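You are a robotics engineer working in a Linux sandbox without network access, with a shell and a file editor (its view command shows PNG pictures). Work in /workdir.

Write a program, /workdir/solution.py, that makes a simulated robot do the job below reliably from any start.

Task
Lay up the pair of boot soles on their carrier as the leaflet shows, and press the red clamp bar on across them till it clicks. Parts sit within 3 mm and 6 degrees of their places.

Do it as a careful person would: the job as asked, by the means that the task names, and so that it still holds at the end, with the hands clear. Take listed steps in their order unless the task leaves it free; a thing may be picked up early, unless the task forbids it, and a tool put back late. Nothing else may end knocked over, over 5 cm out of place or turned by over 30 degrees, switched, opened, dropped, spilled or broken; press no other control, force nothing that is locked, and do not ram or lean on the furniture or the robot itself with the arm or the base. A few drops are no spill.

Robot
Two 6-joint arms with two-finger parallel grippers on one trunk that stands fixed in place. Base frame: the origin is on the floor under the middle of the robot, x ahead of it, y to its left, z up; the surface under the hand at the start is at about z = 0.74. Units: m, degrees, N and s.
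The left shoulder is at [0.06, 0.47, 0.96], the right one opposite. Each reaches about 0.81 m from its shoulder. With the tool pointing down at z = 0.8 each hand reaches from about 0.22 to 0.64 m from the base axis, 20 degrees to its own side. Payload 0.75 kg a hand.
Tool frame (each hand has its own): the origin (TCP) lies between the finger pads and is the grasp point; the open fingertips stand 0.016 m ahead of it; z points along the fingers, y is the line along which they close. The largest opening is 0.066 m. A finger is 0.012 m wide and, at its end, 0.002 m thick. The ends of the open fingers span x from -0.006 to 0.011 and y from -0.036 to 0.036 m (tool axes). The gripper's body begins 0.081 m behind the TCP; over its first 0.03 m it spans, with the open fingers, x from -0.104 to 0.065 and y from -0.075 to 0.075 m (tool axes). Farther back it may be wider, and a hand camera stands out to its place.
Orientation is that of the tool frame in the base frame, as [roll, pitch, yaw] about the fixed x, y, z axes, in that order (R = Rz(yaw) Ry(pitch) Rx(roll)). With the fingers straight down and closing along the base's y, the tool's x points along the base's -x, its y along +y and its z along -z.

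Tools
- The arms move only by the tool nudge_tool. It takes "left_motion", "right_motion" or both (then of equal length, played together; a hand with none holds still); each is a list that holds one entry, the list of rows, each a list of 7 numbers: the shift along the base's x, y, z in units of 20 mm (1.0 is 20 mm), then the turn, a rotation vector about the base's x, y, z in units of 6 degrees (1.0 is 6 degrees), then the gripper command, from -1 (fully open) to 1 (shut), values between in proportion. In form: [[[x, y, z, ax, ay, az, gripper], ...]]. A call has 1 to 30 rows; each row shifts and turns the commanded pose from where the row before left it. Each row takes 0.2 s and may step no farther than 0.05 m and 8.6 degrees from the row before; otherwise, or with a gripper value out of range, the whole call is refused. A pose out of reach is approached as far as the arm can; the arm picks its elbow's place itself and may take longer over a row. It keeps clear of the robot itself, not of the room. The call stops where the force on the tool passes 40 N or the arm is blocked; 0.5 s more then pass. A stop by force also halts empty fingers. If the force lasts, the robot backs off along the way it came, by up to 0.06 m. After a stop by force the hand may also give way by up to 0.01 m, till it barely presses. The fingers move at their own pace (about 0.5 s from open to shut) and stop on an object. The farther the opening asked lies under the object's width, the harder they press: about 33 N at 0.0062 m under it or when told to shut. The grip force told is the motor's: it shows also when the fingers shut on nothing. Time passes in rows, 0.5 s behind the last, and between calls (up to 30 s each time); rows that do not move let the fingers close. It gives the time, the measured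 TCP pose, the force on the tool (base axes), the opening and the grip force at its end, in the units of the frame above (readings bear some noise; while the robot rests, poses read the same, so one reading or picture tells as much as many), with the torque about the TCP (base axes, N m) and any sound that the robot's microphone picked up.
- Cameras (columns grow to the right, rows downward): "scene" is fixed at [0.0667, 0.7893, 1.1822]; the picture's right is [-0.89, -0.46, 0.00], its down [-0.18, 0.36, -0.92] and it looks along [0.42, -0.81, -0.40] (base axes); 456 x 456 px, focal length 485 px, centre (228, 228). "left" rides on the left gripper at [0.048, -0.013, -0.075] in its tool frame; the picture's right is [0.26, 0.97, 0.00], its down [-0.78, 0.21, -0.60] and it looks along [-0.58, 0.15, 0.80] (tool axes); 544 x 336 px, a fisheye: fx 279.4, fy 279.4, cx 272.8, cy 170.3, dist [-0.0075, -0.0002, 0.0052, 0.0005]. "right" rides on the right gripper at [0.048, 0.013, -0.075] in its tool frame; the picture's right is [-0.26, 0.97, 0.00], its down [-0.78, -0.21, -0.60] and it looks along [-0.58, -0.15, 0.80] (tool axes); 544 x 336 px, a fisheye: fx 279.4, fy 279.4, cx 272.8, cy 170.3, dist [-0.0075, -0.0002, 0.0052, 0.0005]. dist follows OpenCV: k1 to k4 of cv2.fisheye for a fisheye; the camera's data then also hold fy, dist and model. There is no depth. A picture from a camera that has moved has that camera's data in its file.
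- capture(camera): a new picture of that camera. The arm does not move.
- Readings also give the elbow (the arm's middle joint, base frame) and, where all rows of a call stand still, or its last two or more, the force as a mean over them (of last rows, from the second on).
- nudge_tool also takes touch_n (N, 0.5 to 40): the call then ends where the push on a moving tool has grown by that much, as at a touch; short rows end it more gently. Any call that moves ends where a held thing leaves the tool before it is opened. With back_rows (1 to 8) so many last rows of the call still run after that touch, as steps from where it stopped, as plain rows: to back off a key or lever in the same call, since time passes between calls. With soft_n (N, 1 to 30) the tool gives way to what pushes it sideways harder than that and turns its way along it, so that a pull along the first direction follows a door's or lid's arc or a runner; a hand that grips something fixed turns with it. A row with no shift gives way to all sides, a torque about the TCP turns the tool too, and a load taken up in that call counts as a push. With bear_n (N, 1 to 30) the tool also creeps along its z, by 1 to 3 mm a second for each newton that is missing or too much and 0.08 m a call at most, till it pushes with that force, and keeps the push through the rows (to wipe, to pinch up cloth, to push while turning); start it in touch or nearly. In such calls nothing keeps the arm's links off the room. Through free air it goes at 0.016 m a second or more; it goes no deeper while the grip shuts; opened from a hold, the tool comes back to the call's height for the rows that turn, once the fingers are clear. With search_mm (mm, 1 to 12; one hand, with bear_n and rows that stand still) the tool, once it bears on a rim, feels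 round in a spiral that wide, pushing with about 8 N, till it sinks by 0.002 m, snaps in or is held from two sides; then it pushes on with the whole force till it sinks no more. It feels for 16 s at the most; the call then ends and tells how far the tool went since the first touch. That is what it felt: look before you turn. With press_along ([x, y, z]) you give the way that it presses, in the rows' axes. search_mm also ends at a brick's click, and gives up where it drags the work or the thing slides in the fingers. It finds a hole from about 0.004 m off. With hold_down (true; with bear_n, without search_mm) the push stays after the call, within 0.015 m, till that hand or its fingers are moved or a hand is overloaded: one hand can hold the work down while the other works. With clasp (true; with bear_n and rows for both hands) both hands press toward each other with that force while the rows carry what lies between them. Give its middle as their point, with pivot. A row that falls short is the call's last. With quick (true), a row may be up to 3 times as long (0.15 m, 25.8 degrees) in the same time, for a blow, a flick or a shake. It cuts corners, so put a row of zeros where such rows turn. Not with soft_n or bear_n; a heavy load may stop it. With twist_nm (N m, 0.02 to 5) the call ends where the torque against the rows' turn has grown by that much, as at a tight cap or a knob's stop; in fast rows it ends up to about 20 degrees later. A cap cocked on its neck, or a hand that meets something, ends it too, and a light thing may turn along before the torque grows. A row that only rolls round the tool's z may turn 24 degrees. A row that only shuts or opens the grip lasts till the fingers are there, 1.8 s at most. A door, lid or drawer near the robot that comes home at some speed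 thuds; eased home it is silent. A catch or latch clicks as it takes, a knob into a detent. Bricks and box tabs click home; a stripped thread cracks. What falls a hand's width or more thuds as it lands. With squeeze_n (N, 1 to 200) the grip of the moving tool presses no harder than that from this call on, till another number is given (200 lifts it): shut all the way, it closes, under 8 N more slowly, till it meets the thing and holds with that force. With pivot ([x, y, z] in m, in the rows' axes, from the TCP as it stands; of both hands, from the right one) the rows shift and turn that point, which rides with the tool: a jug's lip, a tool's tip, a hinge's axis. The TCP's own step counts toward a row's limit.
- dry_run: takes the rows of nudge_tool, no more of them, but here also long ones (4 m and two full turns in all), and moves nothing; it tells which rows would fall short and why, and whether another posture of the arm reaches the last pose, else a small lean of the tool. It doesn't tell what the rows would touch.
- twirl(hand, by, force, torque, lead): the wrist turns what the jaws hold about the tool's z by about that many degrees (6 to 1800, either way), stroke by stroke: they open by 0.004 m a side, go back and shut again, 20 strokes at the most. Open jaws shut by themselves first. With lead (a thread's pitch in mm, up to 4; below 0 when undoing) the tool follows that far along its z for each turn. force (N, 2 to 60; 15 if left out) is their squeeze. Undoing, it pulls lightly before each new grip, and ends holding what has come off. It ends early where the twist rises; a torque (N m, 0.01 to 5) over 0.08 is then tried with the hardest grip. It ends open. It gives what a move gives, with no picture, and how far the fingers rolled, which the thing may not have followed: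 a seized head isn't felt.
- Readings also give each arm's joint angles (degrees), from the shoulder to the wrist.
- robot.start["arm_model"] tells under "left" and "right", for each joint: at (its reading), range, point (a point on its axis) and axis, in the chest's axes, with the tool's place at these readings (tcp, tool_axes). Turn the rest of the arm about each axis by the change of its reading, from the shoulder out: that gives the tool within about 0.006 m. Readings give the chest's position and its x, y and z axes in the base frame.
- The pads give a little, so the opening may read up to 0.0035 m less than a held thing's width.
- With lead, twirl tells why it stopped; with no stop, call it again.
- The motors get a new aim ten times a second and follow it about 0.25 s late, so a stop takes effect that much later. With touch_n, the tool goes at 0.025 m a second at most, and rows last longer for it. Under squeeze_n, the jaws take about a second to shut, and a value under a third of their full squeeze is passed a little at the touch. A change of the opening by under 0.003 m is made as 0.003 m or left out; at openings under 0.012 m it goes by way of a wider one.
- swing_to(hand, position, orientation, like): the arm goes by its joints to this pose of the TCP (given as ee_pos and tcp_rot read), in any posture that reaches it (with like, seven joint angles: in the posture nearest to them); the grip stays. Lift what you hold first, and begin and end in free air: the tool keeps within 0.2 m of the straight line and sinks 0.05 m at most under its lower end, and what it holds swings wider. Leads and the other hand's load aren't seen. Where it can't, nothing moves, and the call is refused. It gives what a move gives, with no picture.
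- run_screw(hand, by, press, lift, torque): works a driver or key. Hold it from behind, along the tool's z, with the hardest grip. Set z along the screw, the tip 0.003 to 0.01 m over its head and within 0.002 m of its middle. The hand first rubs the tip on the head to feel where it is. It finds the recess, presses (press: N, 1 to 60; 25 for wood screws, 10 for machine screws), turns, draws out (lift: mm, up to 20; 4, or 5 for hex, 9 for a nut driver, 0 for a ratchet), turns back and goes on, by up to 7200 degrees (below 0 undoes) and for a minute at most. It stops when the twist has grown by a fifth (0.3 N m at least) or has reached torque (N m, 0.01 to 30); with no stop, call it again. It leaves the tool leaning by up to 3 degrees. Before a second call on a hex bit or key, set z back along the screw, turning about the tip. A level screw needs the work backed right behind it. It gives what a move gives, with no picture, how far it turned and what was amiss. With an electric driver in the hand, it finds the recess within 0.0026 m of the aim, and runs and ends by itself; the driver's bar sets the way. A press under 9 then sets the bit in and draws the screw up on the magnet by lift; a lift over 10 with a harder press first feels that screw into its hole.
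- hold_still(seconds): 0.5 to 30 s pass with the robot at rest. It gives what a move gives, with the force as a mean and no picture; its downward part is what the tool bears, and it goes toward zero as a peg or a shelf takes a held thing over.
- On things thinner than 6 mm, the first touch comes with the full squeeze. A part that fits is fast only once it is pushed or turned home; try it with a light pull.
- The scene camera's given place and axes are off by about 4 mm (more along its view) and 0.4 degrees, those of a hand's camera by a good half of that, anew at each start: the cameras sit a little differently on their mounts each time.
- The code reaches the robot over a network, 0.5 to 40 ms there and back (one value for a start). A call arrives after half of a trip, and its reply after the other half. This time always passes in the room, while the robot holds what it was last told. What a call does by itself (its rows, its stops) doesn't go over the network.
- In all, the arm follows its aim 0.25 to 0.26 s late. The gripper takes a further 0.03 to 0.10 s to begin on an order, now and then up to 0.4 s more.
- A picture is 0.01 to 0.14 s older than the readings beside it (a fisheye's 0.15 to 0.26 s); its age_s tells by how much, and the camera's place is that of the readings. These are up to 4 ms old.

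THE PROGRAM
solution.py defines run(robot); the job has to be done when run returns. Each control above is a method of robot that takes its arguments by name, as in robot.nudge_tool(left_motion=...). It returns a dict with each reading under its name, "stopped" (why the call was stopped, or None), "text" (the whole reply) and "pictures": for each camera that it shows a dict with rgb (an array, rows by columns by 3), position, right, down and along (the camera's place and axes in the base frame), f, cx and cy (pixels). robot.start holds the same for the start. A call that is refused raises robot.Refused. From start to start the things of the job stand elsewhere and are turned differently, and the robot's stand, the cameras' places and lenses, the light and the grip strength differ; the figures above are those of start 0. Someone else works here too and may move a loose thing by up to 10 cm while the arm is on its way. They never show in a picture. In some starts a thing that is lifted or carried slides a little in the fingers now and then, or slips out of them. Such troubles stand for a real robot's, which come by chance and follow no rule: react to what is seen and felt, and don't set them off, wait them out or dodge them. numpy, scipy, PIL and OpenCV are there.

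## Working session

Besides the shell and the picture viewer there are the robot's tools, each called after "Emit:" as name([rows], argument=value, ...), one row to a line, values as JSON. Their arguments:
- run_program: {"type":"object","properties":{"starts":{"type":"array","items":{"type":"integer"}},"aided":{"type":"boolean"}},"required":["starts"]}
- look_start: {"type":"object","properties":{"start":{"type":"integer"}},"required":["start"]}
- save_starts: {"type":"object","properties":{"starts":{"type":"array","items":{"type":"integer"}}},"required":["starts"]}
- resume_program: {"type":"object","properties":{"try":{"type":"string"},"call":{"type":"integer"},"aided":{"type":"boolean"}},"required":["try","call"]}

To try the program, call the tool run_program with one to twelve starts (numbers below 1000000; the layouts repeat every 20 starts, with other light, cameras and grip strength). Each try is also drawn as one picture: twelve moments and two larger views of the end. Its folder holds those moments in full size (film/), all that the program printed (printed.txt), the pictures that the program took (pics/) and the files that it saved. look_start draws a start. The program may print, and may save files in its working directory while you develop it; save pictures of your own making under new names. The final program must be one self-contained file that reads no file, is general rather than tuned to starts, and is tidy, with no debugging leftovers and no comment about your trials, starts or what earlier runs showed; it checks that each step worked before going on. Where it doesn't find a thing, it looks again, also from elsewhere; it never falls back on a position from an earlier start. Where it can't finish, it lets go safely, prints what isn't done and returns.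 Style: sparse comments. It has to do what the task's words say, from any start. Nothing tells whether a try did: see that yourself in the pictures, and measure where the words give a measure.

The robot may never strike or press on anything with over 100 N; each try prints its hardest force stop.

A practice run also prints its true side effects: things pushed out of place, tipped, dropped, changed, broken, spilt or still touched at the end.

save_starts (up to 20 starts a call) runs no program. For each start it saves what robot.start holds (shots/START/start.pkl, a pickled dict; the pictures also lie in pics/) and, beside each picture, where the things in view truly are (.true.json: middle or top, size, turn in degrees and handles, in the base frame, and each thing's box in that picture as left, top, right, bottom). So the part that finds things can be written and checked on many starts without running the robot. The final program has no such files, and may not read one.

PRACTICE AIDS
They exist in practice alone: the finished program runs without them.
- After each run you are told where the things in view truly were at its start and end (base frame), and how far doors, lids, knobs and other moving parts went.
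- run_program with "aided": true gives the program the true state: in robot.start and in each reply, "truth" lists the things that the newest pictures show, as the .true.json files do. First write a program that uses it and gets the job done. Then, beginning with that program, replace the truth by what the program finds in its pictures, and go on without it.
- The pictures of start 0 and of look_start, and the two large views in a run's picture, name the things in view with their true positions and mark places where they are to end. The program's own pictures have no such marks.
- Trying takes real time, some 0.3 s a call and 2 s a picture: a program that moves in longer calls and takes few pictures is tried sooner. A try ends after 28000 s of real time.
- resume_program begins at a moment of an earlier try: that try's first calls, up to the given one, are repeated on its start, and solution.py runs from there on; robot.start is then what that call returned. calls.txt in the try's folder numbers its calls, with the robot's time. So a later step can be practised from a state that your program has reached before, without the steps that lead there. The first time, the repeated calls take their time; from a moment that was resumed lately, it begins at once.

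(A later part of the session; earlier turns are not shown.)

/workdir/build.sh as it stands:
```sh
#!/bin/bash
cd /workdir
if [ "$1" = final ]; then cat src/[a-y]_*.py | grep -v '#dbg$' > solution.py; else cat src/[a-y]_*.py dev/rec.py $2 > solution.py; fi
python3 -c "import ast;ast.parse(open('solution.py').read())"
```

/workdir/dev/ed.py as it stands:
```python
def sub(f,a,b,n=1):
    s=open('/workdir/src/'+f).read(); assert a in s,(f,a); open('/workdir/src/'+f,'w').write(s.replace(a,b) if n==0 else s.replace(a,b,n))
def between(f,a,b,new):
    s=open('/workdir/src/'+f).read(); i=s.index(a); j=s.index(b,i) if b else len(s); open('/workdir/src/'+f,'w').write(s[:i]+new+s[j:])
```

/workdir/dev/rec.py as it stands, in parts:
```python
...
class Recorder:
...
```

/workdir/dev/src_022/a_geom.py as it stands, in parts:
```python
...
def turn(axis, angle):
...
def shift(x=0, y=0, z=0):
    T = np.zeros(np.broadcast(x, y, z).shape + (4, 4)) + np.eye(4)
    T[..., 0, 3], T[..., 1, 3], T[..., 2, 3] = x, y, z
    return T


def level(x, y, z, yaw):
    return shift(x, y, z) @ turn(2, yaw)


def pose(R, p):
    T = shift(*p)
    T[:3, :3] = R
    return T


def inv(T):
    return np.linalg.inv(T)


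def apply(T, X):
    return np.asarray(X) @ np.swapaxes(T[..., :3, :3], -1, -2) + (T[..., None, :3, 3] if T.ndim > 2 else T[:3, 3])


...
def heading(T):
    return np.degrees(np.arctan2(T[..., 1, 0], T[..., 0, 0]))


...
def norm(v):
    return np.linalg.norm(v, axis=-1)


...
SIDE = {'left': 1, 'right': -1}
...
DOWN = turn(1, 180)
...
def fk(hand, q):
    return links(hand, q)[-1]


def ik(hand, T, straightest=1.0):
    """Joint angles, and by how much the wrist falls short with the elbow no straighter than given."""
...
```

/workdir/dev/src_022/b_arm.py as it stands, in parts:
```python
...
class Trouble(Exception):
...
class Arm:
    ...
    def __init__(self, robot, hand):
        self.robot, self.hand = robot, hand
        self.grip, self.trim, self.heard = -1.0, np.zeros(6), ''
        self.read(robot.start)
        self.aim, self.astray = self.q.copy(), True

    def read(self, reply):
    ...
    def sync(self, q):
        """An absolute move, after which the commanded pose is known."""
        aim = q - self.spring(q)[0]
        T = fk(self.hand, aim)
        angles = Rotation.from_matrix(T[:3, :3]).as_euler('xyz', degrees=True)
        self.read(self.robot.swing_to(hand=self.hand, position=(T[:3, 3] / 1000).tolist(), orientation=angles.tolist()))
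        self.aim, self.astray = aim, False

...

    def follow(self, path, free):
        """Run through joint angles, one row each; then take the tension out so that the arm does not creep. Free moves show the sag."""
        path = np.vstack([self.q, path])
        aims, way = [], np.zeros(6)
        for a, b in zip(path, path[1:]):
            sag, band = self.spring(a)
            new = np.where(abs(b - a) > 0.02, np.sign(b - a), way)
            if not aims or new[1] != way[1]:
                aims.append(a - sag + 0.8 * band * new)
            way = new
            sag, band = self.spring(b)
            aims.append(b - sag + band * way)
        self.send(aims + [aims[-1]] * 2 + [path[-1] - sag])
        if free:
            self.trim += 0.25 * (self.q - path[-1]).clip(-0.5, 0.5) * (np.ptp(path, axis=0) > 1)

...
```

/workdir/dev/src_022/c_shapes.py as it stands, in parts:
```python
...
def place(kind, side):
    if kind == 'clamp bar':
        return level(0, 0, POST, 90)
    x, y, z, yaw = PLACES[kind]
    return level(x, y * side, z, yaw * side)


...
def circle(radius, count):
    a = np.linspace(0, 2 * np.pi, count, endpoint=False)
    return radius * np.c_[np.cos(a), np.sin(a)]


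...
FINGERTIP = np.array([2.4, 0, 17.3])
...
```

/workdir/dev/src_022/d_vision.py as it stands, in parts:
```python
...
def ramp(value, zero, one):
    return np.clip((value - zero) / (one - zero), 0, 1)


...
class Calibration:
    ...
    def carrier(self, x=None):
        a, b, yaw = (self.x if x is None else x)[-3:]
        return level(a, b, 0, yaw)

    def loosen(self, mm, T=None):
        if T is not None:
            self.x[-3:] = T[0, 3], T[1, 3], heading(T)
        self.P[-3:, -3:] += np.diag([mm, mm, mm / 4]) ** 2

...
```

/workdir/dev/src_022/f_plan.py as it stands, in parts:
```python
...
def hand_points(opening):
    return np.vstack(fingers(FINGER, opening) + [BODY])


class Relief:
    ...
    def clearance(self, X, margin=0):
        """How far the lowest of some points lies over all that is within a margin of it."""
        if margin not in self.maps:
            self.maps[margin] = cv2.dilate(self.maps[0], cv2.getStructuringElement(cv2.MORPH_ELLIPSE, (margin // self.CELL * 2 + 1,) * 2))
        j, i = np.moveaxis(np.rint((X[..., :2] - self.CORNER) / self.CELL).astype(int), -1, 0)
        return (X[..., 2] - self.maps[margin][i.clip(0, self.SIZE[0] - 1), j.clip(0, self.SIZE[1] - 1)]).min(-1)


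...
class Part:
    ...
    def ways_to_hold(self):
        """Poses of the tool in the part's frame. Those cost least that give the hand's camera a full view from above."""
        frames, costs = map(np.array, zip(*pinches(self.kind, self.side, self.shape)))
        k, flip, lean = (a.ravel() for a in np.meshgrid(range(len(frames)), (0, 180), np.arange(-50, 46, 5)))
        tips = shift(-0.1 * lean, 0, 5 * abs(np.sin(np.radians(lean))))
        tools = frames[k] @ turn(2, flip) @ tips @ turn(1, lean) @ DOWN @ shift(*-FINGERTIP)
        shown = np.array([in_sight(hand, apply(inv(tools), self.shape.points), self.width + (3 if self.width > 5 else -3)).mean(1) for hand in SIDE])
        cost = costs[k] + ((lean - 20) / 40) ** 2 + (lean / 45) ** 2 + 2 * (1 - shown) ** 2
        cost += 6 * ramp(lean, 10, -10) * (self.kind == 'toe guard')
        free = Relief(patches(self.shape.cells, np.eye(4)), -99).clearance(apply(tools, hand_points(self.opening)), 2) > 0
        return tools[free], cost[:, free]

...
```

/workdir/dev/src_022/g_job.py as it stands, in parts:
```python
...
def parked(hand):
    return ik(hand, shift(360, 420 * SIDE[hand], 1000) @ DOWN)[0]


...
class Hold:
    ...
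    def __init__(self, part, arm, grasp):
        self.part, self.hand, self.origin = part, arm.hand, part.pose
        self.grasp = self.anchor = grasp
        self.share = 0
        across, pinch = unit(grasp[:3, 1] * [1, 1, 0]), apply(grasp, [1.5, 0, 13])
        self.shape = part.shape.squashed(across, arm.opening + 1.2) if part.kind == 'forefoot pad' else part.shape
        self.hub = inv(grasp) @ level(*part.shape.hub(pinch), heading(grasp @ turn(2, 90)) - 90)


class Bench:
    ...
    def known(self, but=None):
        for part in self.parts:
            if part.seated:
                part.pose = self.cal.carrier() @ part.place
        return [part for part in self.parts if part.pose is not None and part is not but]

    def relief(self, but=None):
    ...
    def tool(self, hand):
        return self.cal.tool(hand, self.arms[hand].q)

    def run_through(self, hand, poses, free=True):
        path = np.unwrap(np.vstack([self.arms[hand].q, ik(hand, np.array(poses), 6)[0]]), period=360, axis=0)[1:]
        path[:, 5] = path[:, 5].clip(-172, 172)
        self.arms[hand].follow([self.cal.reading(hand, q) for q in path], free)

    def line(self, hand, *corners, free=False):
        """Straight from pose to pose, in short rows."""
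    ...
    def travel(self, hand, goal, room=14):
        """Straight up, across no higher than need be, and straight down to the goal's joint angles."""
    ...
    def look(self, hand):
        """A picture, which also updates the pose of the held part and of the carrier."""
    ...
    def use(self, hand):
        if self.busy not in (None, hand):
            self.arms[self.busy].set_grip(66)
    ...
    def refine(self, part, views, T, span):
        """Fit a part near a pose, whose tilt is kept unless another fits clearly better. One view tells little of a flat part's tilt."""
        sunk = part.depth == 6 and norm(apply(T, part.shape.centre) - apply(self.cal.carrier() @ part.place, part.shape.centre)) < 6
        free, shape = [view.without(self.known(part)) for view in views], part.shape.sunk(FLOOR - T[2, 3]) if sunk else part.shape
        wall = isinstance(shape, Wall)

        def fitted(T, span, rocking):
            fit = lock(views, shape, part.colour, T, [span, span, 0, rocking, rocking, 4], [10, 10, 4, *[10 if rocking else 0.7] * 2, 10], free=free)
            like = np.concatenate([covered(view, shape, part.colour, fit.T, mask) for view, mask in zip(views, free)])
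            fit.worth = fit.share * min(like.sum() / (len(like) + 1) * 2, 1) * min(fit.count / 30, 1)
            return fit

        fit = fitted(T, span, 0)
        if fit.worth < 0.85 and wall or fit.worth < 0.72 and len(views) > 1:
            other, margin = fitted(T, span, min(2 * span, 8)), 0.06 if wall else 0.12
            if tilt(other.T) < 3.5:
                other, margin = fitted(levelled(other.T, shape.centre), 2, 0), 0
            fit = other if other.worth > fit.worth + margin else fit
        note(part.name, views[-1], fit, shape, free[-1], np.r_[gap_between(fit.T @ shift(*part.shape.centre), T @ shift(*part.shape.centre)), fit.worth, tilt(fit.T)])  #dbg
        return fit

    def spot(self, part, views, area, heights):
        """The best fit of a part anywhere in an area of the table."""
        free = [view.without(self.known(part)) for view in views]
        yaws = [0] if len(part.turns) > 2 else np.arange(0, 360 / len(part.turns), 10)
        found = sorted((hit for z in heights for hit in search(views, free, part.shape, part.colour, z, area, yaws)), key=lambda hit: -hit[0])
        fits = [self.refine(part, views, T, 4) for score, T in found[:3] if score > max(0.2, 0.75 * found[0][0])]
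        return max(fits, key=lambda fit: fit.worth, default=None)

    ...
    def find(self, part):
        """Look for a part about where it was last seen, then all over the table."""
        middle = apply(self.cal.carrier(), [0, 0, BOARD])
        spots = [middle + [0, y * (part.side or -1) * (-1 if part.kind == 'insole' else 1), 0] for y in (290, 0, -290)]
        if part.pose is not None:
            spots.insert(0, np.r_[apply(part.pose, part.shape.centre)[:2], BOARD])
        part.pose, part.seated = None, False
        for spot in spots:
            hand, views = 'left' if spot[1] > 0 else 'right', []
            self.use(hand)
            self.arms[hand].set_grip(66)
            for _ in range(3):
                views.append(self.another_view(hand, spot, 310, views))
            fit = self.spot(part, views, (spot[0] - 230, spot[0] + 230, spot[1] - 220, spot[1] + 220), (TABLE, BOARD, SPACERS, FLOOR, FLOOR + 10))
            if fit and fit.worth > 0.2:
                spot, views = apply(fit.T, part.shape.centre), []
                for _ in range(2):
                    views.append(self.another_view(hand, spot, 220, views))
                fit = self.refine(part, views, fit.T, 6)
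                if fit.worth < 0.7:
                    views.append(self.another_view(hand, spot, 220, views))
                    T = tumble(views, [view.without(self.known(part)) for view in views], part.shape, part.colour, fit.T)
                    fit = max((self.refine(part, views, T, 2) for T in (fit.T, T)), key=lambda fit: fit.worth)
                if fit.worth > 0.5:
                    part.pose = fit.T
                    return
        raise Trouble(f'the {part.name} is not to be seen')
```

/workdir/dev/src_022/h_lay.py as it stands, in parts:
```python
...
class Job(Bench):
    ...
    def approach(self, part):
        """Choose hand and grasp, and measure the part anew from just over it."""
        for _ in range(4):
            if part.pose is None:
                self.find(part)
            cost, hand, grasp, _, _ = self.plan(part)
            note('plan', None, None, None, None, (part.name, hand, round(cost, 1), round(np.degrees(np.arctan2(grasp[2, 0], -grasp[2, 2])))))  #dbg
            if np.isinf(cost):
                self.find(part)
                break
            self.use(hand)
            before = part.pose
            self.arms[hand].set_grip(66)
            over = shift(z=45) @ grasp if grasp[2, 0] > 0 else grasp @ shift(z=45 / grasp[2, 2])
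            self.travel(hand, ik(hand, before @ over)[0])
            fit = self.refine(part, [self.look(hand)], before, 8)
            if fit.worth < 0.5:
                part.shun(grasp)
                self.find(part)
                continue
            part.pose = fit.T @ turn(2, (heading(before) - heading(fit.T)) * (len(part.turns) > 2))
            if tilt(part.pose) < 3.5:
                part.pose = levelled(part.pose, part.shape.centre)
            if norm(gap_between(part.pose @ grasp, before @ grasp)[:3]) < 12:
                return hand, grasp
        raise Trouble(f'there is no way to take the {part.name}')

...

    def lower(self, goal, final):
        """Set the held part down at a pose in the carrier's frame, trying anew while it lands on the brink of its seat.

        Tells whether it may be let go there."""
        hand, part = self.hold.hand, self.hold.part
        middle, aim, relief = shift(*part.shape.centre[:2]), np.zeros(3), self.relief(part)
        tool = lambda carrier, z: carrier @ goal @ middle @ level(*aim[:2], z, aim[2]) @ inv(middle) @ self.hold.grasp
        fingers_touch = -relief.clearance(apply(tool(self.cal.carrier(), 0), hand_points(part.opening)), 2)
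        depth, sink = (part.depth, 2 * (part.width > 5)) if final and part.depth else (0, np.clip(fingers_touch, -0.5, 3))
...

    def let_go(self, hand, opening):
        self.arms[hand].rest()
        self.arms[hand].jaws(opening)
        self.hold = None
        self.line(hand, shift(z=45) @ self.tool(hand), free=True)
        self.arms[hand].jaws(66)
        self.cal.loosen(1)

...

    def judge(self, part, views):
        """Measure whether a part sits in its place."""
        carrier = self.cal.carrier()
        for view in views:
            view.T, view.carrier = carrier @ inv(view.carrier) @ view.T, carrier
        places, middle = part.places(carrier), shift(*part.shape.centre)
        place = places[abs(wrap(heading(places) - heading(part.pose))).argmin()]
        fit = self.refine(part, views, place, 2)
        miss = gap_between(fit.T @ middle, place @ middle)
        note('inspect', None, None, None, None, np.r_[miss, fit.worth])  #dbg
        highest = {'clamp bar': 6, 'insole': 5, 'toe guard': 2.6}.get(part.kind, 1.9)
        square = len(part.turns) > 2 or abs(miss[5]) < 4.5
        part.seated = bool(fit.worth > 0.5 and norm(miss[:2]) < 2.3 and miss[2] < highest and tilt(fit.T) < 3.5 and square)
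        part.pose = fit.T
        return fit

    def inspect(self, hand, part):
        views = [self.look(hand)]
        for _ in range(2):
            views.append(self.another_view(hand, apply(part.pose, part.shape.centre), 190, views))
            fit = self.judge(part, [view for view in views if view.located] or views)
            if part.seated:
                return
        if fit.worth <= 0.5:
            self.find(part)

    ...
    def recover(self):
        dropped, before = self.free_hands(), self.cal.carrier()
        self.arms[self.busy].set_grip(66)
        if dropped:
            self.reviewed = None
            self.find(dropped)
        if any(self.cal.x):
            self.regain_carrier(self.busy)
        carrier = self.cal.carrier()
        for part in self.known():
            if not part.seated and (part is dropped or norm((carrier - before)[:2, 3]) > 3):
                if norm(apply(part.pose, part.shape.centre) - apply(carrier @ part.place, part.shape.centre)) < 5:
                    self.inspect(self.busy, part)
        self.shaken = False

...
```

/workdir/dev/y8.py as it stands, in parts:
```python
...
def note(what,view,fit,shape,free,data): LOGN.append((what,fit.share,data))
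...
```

```bash
cd /workdir; cat > dev/t_dry.py <<'E'


def run(robot):
    robot=Recorder(robot); job=Job(robot); out=[]; rng=np.random.default_rng(1)
    for hand in SIDE: job.arms[hand].sync(parked(hand))
    QS=[[21.24,62.92,39.13,36.92,60.21,119.21],[24.21,46.87,75.57,44.21,18.43,129.81]]
    for hand,T0 in [('right',fk('right',QS[0])),('right',fk('right',QS[1])),('left',shift(390,74,800)@turn(2,-50)@turn(1,-10)@DOWN),('left',shift(560,64,800)@turn(2,-40)@turn(1,-25)@DOWN)]:
        job.use(hand); arm=job.arms[hand]; T0=shift(z=75)@T0
        job.run_through(hand,[shift(z=120)@T0],True); job.run_through(hand,[shift(z=z)@T0 for z in (90,60,40,25,16)],True)
        tip=lambda: apply(job.tool(hand),FINGERTIP)
        for k in range(24):
            T=shift(*rng.uniform(-1.2,1.2,2),0)@T0; base=apply(T,FINGERTIP)
            job.line(hand,shift(z=16-(tip()-base)[2])@job.tool(hand)); a=tip()-base
            if k%2:
                job.line(hand,shift(z=13)@T,shift(z=8)@T); b=tip()-base
                q=arm.q; arm.q=ik(hand,shift(z=8)@T)[0]
                job.run_through(hand,[shift(z=z)@T for z in (4.5,1.5,0)],False); c=tip()-base
            else:
                job.line(hand,shift(z=13)@T,T); c=b=tip()-base
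            out.append((k%2,*a,*b,*c))
    pickle.dump(np.array(out),open('dry.pkl','wb')); job.use(None)
E
./build.sh dev dev/t_dry.py
```

```text
(no output)
```

Emit:
run_program(starts=[64], aided=true)

```text
start 64: the program ran to its end; ended at 555 s after 254 calls; force stops 0; side effects: none; picture: runs/023_start64/film.png
truly, at the start (base frame, m): sole carrier middle [0.488, -0.05, 0.769], turned -90.0 degrees; heel counter middle [0.33, 0.181, 0.773], turned -173.0 degrees; toe guard middle [0.613, 0.158, 0.766], turned -90.0 degrees; heel cushion middle [0.458, 0.145, 0.754], turned -90.0 degrees; nylon shank middle [0.478, 0.228, 0.754], turned -90.0 degrees; forefoot pad middle [0.533, 0.15, 0.754], turned -90.0 degrees; left insole middle [0.5, -0.44, 0.763], turned -93.0 degrees; heel counter middle [0.352, -0.256, 0.775], turned 33.0 degrees; toe guard middle [0.661, -0.245, 0.765], turned 177.0 degrees; heel cushion middle [0.479, -0.255, 0.754], turned -92.0 degrees; nylon shank middle [0.534, -0.385, 0.754], turned -93.0 degrees; forefoot pad middle [0.554, -0.263, 0.754], turned -92.0 degrees; right insole middle [0.487, 0.329, 0.763], turned -90.0 degrees; clamp bar middle [0.498, -0.513, 0.756], turned 178.0 degrees; sole parts board middle [0.488, 0.24, 0.75], turned -90.0 degrees; sole parts board middle [0.504, -0.371, 0.75], turned -92.0 degrees
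truly, at the end (base frame, m): sole carrier middle [0.488, -0.05, 0.769], turned -90.0 degrees; heel counter middle [0.33, 0.181, 0.773], turned -173.0 degrees; toe guard middle [0.613, 0.158, 0.766], turned -90.0 degrees; heel cushion middle [0.458, 0.145, 0.754], turned -90.0 degrees; nylon shank middle [0.478, 0.228, 0.754], turned -90.0 degrees; forefoot pad middle [0.533, 0.15, 0.754], turned -90.0 degrees; left insole middle [0.5, -0.44, 0.763], turned -93.0 degrees; heel counter middle [0.352, -0.256, 0.775], turned 33.0 degrees; toe guard middle [0.661, -0.245, 0.765], turned 177.0 degrees; heel cushion middle [0.479, -0.255, 0.754], turned -92.0 degrees; nylon shank middle [0.534, -0.385, 0.754], turned -93.0 degrees; forefoot pad middle [0.554, -0.263, 0.754], turned -92.0 degrees; right insole middle [0.487, 0.329, 0.763], turned -90.0 degrees; clamp bar middle [0.498, -0.513, 0.756], turned 178.0 degrees; sole parts board middle [0.504, -0.371, 0.75], turned -92.0 degrees; sole parts board middle [0.488, 0.24, 0.75], turned -90.0 degrees
```

```bash
cd /workdir; python3 - <<'E'
import pickle,numpy as np
np.set_printoptions(precision=2,suppress=True,linewidth=200)
D=pickle.load(open('runs/023_start64/dry.pkl','rb')).reshape(4,24,10)
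for d in D:
    a,b=d[0::2],d[1::2]
    print('direct mean',a[:,7:].mean(0),'sd',a[:,7:].std(0),'| stop mean',b[:,4:7].mean(0),'sd',b[:,4:7].std(0),'| second mean',(b[:,7:]-b[:,4:7]).mean(0),'sd',(b[:,7:]-b[:,4:7]).std(0))
print(D[0][:12,1:]);print(D[1][:12,1:])
E
```

```text
direct mean [ 1.68 -0.09  1.9 ] sd [0.75 0.6  2.03] | stop mean [ 1.51 -0.32  8.57] sd [0.88 0.75 3.01] | second mean [ 0.12  0.08 -6.16] sd [0.56 0.57 2.97]
direct mean [ 1.46 -0.56  2.87] sd [0.69 0.72 0.65] | stop mean [ 1.63 -0.58 10.62] sd [0.91 0.7  0.53] | second mean [ 0.08 -0.15 -7.46] sd [0.6  0.72 0.94]
direct mean [ 0.2  -0.15  0.15] sd [0.35 0.7  0.87] | stop mean [ 0.19 -0.17  7.87] sd [0.49 0.64 1.06] | second mean [-0.21 -0.01 -7.54] sd [0.3  0.47 0.7 ]
direct mean [0.12 3.06 0.33] sd [0.9  1.33 0.69] | stop mean [-0.02  3.59  7.82] sd [0.46 1.23 1.03] | second mean [ 0.2  -0.12 -7.66] sd [0.52 0.52 2.16]
[[-1.43  0.4  23.45  0.14  0.91  1.67  0.14  0.91  1.67]
 [ 1.49  1.13 16.06  0.33 -0.46  2.89  0.41  0.71 -1.11]
 [ 1.54  2.46 20.58  0.74 -0.04 -1.55  0.74 -0.04 -1.55]
 [ 0.31  0.08 16.31 -0.03  0.18  6.67  0.55 -0.3   3.08]
 [ 1.5   1.11 16.08  1.18 -0.74  3.42  1.18 -0.74  3.42]
 [ 0.71 -1.98 12.    1.41 -0.12 12.6   1.9  -0.25  8.33]
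 [ 3.7  -0.18 18.1   2.13  0.72  1.82  2.13  0.72  1.82]
 [ 2.85  2.28 17.65  1.12  0.85  7.81  1.37  0.26 -1.66]
 [ 3.07  1.28 18.1   1.21  0.11 -2.66  1.21  0.11 -2.66]
 [ 2.09  1.19 19.29  1.59  0.8  10.83  1.72  0.7   4.37]
 [ 1.48  0.88 17.77  1.13  0.52  1.15  1.13  0.52  1.15]
 [ 2.77 -1.01 16.55  0.84 -0.28  4.7   1.83 -0.07  1.54]]
[[ 4.63 -1.91 15.1   2.73  0.83  3.76  2.73  0.83  3.76]
 [ 3.04  1.14 14.9   2.14 -0.14 11.15  2.44  0.41  4.51]
 [ 4.45  1.86 14.1   1.13 -1.03  1.88  1.13 -1.03  1.88]
 [ 2.19  0.38 14.99  3.46  0.01 10.92  2.96 -0.91  1.86]
 [ 1.37 -3.06 14.8   2.43  0.25  3.23  2.43  0.25  3.23]
 [ 2.66  2.71 14.72  2.06  0.55  9.85  1.51 -0.93  3.35]
 [ 3.59 -0.13 14.75  2.49 -0.7   3.05  2.49 -0.7   3.05]
 [ 2.74 -1.73 14.96  1.83 -1.84 10.32  2.03 -1.95  2.48]
 [ 1.82  0.09 15.11  1.25  0.09  2.67  1.25  0.09  2.67]
 [ 3.   -0.64 15.19  2.58 -1.49 10.26  1.56 -1.01  3.51]
 [ 0.13 -1.65 14.31  1.47 -0.56  3.14  1.47 -0.56  3.14]
 [ 3.71  0.63 13.4   2.02  0.42 11.07  1.62 -0.64  2.4 ]]
```

```bash
cd /workdir; python3 - <<'E'
exec(open('/workdir/dev/ed.py').read())
sub('b_arm.py','''    def follow(self, path, free):
        """Run through joint angles, one row each; then take the tension out so that the arm does not creep. Free moves show the sag."""
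        path = np.vstack([self.q, path])
        aims, way = [], np.zeros(6)''','''    def follow(self, path, free, onward):
        """Run through joint angles, one row each; then take the tension out so that the arm does not creep.

        Free moves show the sag. An onward move starts from where the last one was meant to end, and so keeps its error."""
        path = np.vstack([self.goal if onward else self.q, path])
        aims, way, self.goal = [], np.zeros(6), path[-1]''')
sub('b_arm.py',"self.aim, self.astray = self.q.copy(), True","self.aim, self.goal, self.astray = self.q, self.q, True")
sub('g_job.py',"def run_through(self, hand, poses, free=True):","def run_through(self, hand, poses, free=True, onward=False):")
sub('g_job.py',"for q in path], free)","for q in path], free, onward)")
sub('g_job.py',"        self.share = 0\n","        self.share, self.aim = 0, np.zeros(4)\n")
between('h_lay.py',"    def lower(self, goal, final):","    def let_go(self","""    def descend(self, seat, brink, sink, tolerance):
        \"\"\"Bring the held part straight down over a pose. Trial strokes that stop short of the brink show how far the arm strays.\"\"\"
        hold, hand, foot = self.hold, self.hold.hand, self.hold.shape.foot
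        middle = shift(*hold.part.shape.centre[:2])
        lies = lambda: inv(seat) @ self.tool(hand) @ inv(hold.grasp)
        for stroke in range(6):
            if stroke:
                self.line(hand, shift(z=max(brink + 12 - lies()[2, 3], 5)) @ self.tool(hand))
            stop = seat @ middle @ level(*hold.aim + [0, 0, brink + 4, 0]) @ inv(middle) @ hold.grasp
            self.line(hand, shift(z=max(lies()[2, 3] - brink - 7, 3)) @ stop, stop)
            miss = np.r_[(inv(middle) @ lies() @ middle)[:3, 3] - [0, 0, brink + 4], heading(lies())]
            note('dry', None, None, None, None, miss)  #dbg
            change = -miss.clip(-3, 3) * [0.7, 0.7, 0.4, 0.7]
            hold.aim += change
            if norm((apply(lies(), foot) - foot)[:, :2]).max() < tolerance + 0.1 * stroke:
                break
        self.run_through(hand, shift(z=(sink - brink - 4 + change[2]) * np.array([0.35, 0.65, 0.9, 1])) @ stop, False, True)

    def lower(self, goal, final):
        \"\"\"Set the held part down at a pose in the carrier's frame, trying anew while it lands on the brink of its seat.

        Tells whether it may be let go there.\"\"\"
        hold, hand, part = self.hold, self.hold.hand, self.hold.part
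        relief, target, ways = self.relief(part), self.cal.carrier() @ goal, circle(1, 24).T
        fingers_touch = -relief.clearance(apply(target @ hold.grasp, hand_points(part.opening)), 2)
        depth = part.depth * final
        sink = np.clip(fingers_touch, -0.5, 3) if not depth else 2 if part.kind == 'clamp bar' else 0.5
        hover = max(depth + 10, 6 - relief.clearance(apply(target, part.shape.points), 6))
        self.travel(hand, ik(hand, shift(z=hover) @ target @ hold.grasp)[0])
        hold.aim[:] = 0
        for attempt in range(7):
            if attempt:
                self.line(hand, shift(z=max(depth + 10 - foot[:, 2].min(), 8)) @ self.tool(hand))
            before = self.look(hand)
            if len(part.turns) > 2:
                goal = goal @ turn(2, heading(inv(before.carrier @ goal) @ part.pose))
            probe = shift(*circle(1, 5)[2 * attempt % 5] * (attempt > 1) * bool(depth))
            self.descend(before.carrier @ goal @ probe, depth, sink, 0.55 * part.play if final else 9)
            self.cal.loosen(0.5)
            view = self.look(hand)
            if final and before.lost and view.lost:
                raise Trouble('the carrier is not seen where it was')
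            foot = apply(inv(view.carrier @ goal) @ part.pose, hold.shape.foot)
            overhang = ((foot[:, :2] @ ways).max(0) - (part.shape.foot[:, :2] @ ways).max(0)).max()
            note('poke', None, None, None, None, np.r_[foot.mean(0)[:2] - hold.shape.foot.mean(0)[:2], heading(inv(view.carrier @ goal) @ part.pose), overhang, foot[:, 2].min(), foot[:, 2].max(), self.arms[hand].force[2]])  #dbg
            down = foot[:, 2].max() < depth - 1.2 and foot[:, 2].mean() < depth - 2.6 if depth else foot[:, 2].mean() < sink + 5
            if not final or down and overhang < part.play + 0.2 * attempt:
                return True
        return part.width > 5 or foot[:, 2].max() < 7.5

""")
sub('f_plan.py',"cost += 6 * ramp(lean, 10, -10) * (self.kind == 'toe guard')","cost += 6 * ramp(lean, 10, -10) * (self.depth == 6)")
# a part found at its place is judged at once
sub('g_job.py',"""                if fit.worth > 0.5:
                    part.pose = fit.T
                    return
        raise Trouble(f'the {part.name} is not to be seen')""","""                if fit.worth > 0.5:
                    part.pose = fit.T
                    if self.near_place(part):
                        self.judge(part, views)
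                    part.pose = fit.T
                    return
        raise Trouble(f'the {part.name} is not to be seen')""")
s=open('/workdir/src/h_lay.py').read(); i=s.index("    def judge(self"); j=s.index("    def inspect(self"); J=s[i:j]
open('/workdir/src/h_lay.py','w').write(s[:i]+s[j:])
sub('g_job.py',"    def spot(self, part","""    def near_place(self, part, T=None):
        return norm(apply(part.pose if T is None else T, part.shape.centre) - apply(self.cal.carrier() @ part.place, part.shape.centre)) < 6

"""+J+"    def spot(self, part")
sub('g_job.py',"part.depth == 6 and norm(apply(T, part.shape.centre) - apply(self.cal.carrier() @ part.place, part.shape.centre)) < 6","part.depth == 6 and self.near_place(part, T)")
sub('g_job.py',"    def near_place(self, part, T=None):\n        return norm(apply(part.pose if T is None else T, part.shape.centre)","    def near_place(self, part, T):\n        return norm(apply(T, part.shape.centre)")
sub('g_job.py',"if self.near_place(part):","if self.near_place(part, fit.T):")
sub('h_lay.py',"""            if not part.seated and (part is dropped or norm((carrier - before)[:2, 3]) > 3):
                if norm(apply(part.pose, part.shape.centre) - apply(carrier @ part.place, part.shape.centre)) < 5:
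                    self.inspect(self.busy, part)""","""            if not part.seated and norm((self.cal.carrier() - before)[:2, 3]) > 3 and self.near_place(part, self.cal.carrier() @ inv(before) @ part.pose):
                part.pose = self.cal.carrier() @ inv(before) @ part.pose
                self.inspect(self.busy, part)""")
sub('h_lay.py',"        carrier = self.cal.carrier()\n        for part in self.known():","        for part in self.known():")
sub('h_lay.py',"""                self.find(part)
            cost, hand, grasp""","""                self.find(part)
            if part.seated:
                return None
            cost, hand, grasp""")
sub('h_lay.py','''"""Choose hand and grasp, and measure the part anew from just over it."""''','''"""Choose hand and grasp, and measure the part anew from just over it. Gives None if it sits in its place."""''')
sub('h_lay.py',"""            if part.seated:
                return
            hand, grasp = self.approach(part)
""","""            choice = self.approach(part)
            if choice is None:
                return
            hand, grasp = choice
""")
E
sed -n '/def recover/,/def persist/p' src/h_lay.py
```

```text
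    def recover(self):
        dropped, before = self.free_hands(), self.cal.carrier()
        self.arms[self.busy].set_grip(66)
        if dropped:
            self.reviewed = None
            self.find(dropped)
        if any(self.cal.x):
            self.regain_carrier(self.busy)
        for part in self.known():
            if not part.seated and norm((self.cal.carrier() - before)[:2, 3]) > 3 and self.near_place(part, self.cal.carrier() @ inv(before) @ part.pose):
                part.pose = self.cal.carrier() @ inv(before) @ part.pose
                self.inspect(self.busy, part)
        self.shaken = False

    def persist(self, tries, step, *arguments):
```

```bash
cd /workdir; python3 - <<'E'
exec(open('/workdir/dev/ed.py').read())
between('h_lay.py',"        for part in self.known():\n            if not part.seated and norm","        self.shaken = False","""        moved = norm((self.cal.carrier() - before)[:2, 3])
        for part in self.known():
            if not part.seated and moved > 3 and self.from_place(part, part.pose) < min(moved, 20) + 6:
                self.inspect(self.busy, part)
""")
between('g_job.py',"    def near_place(self","    def judge","""    def from_place(self, part, T):
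        return norm(apply(T, part.shape.centre) - apply(self.cal.carrier() @ part.place, part.shape.centre))

""")
sub('g_job.py',"self.near_place(part, T)","self.from_place(part, T) < 6")
sub('g_job.py',"""                    if self.near_place(part, fit.T):
                        self.judge(part, views)
                    part.pose = fit.T
""","""                    if self.from_place(part, fit.T) < 6:
                        self.judge(part, views)
""")
sub('g_job.py',"        part.pose = fit.T\n        return fit\n","        return fit\n")
sub('h_lay.py',"""            if part.seated:
                return
        if fit.worth <= 0.5:""","""            part.pose = fit.T
            if part.seated:
                return
        if fit.worth <= 0.5:""")
E
./build.sh dev; python3 dev/lint.py solution.py | grep -v 'unused local'; sed -n '/def judge/,/def spot/p' src/g_job.py; cat dev/replay.py | head -40
```

```text
unused globals []
unused attrs ['__getattr__']
unknown attrs []
    def judge(self, part, views):
        """Measure whether a part sits in its place."""
        carrier = self.cal.carrier()
        for view in views:
            view.T, view.carrier = carrier @ inv(view.carrier) @ view.T, carrier
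        places, middle = part.places(carrier), shift(*part.shape.centre)
        place = places[abs(wrap(heading(places) - heading(part.pose))).argmin()]
        fit = self.refine(part, views, place, 2)
        miss = gap_between(fit.T @ middle, place @ middle)
        note('inspect', None, None, None, None, np.r_[miss, fit.worth])  #dbg
        highest = {'clamp bar': 6, 'insole': 5, 'toe guard': 2.6}.get(part.kind, 1.9)
        square = len(part.turns) > 2 or abs(miss[5]) < 4.5
        part.seated = bool(fit.worth > 0.5 and norm(miss[:2]) < 2.3 and miss[2] < highest and tilt(fit.T) < 3.5 and square)
        return fit

    def spot(self, part, views, area, heights):
"""replay a run through its own solution.py (or the current sources) and collect the notes with views"""
import sys,pickle,glob,cv2,numpy as np
exec(open('/workdir/dev/mont.py').read())
class End(BaseException): pass
class Fake:
    class Refused(Exception): pass
    def __init__(s,run,stop):
        s.dir=glob.glob(f'/workdir/runs/{run}')[0]; s.log=pickle.load(open(s.dir+'/log.pkl','rb')); s.start=s.log[0][2]; s.k=0; s.stop=stop
        s.files=sorted((f for f in glob.glob(s.dir+'/pics/*.png') if not f.split('/')[-1].startswith('000')),key=lambda f:int(f.split('/')[-1].split('_')[0]))[-sum(l[0]=='capture' for l in s.log):]
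    def __getattr__(s,name):
        def call(**kw):
            s.k+=1
            if s.k>=len(s.log) or s.k>s.stop: raise End
            n,k,r=s.log[s.k]
            if n!=name: print('diverged at',s.k,n,name); raise End
            if isinstance(r,str): raise s.Refused(r)
            return dict(r,pictures={c:dict(p,rgb=cv2.imread(s.files.pop(0))[...,::-1].copy()) for c,p in r.get('pictures',{}).items()})
        return call
def replay(run,stop=10**9,current=False,patch=None,want=None):
    G={}; F=Fake(run,stop); N=[]
    src=''.join(open(f).read() for f in sorted(glob.glob('/workdir/src/[a-y]_*.py'))) if current else open(F.dir+'/solution.py').read().split('\nimport pickle, traceback')[0]
    exec(compile(src,'sol','exec'),G)
    def note(what,view,fit,shape,free,data):
        if want is not None and F.k not in want: return
        if view is not None: import copy; view=copy.copy(view)
        N.append(dict(call=F.k,what=what,view=view,fit=fit,shape=shape,free=free,data=data))
    G['note']=note
    init=G['View'].__init__; old=[]
    def vinit(v,*a):
        init(v,*a); old.append(v)
        if len(old)>8: o=old.pop(0); o.likeness={}; o.rgb=o.rgb.astype(np.uint8)
    G['View'].__init__=vinit
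    if patch: patch(G)
    if 'SKIP' in open(F.dir+'/notes.txt').read():
        _lay=G['Job'].lay
        def lay(s,part):
            try: _lay(s,part)
            except G['Trouble'] as t: G['note']('SKIP',None,None,None,None,str(t))
        G['Job'].lay=lay
    G['job']=job=G['Job'](F)
```

```bash
cd /workdir; export OMP_NUM_THREADS=1; nohup nice -n 19 python3 dev/st.py 022_start62 022_start66 022_start78 022_start71 022_start70 022_start64 022_start75 022_start61 > /tmp/st.log 2>&1 &
```

```text
(no output)
```

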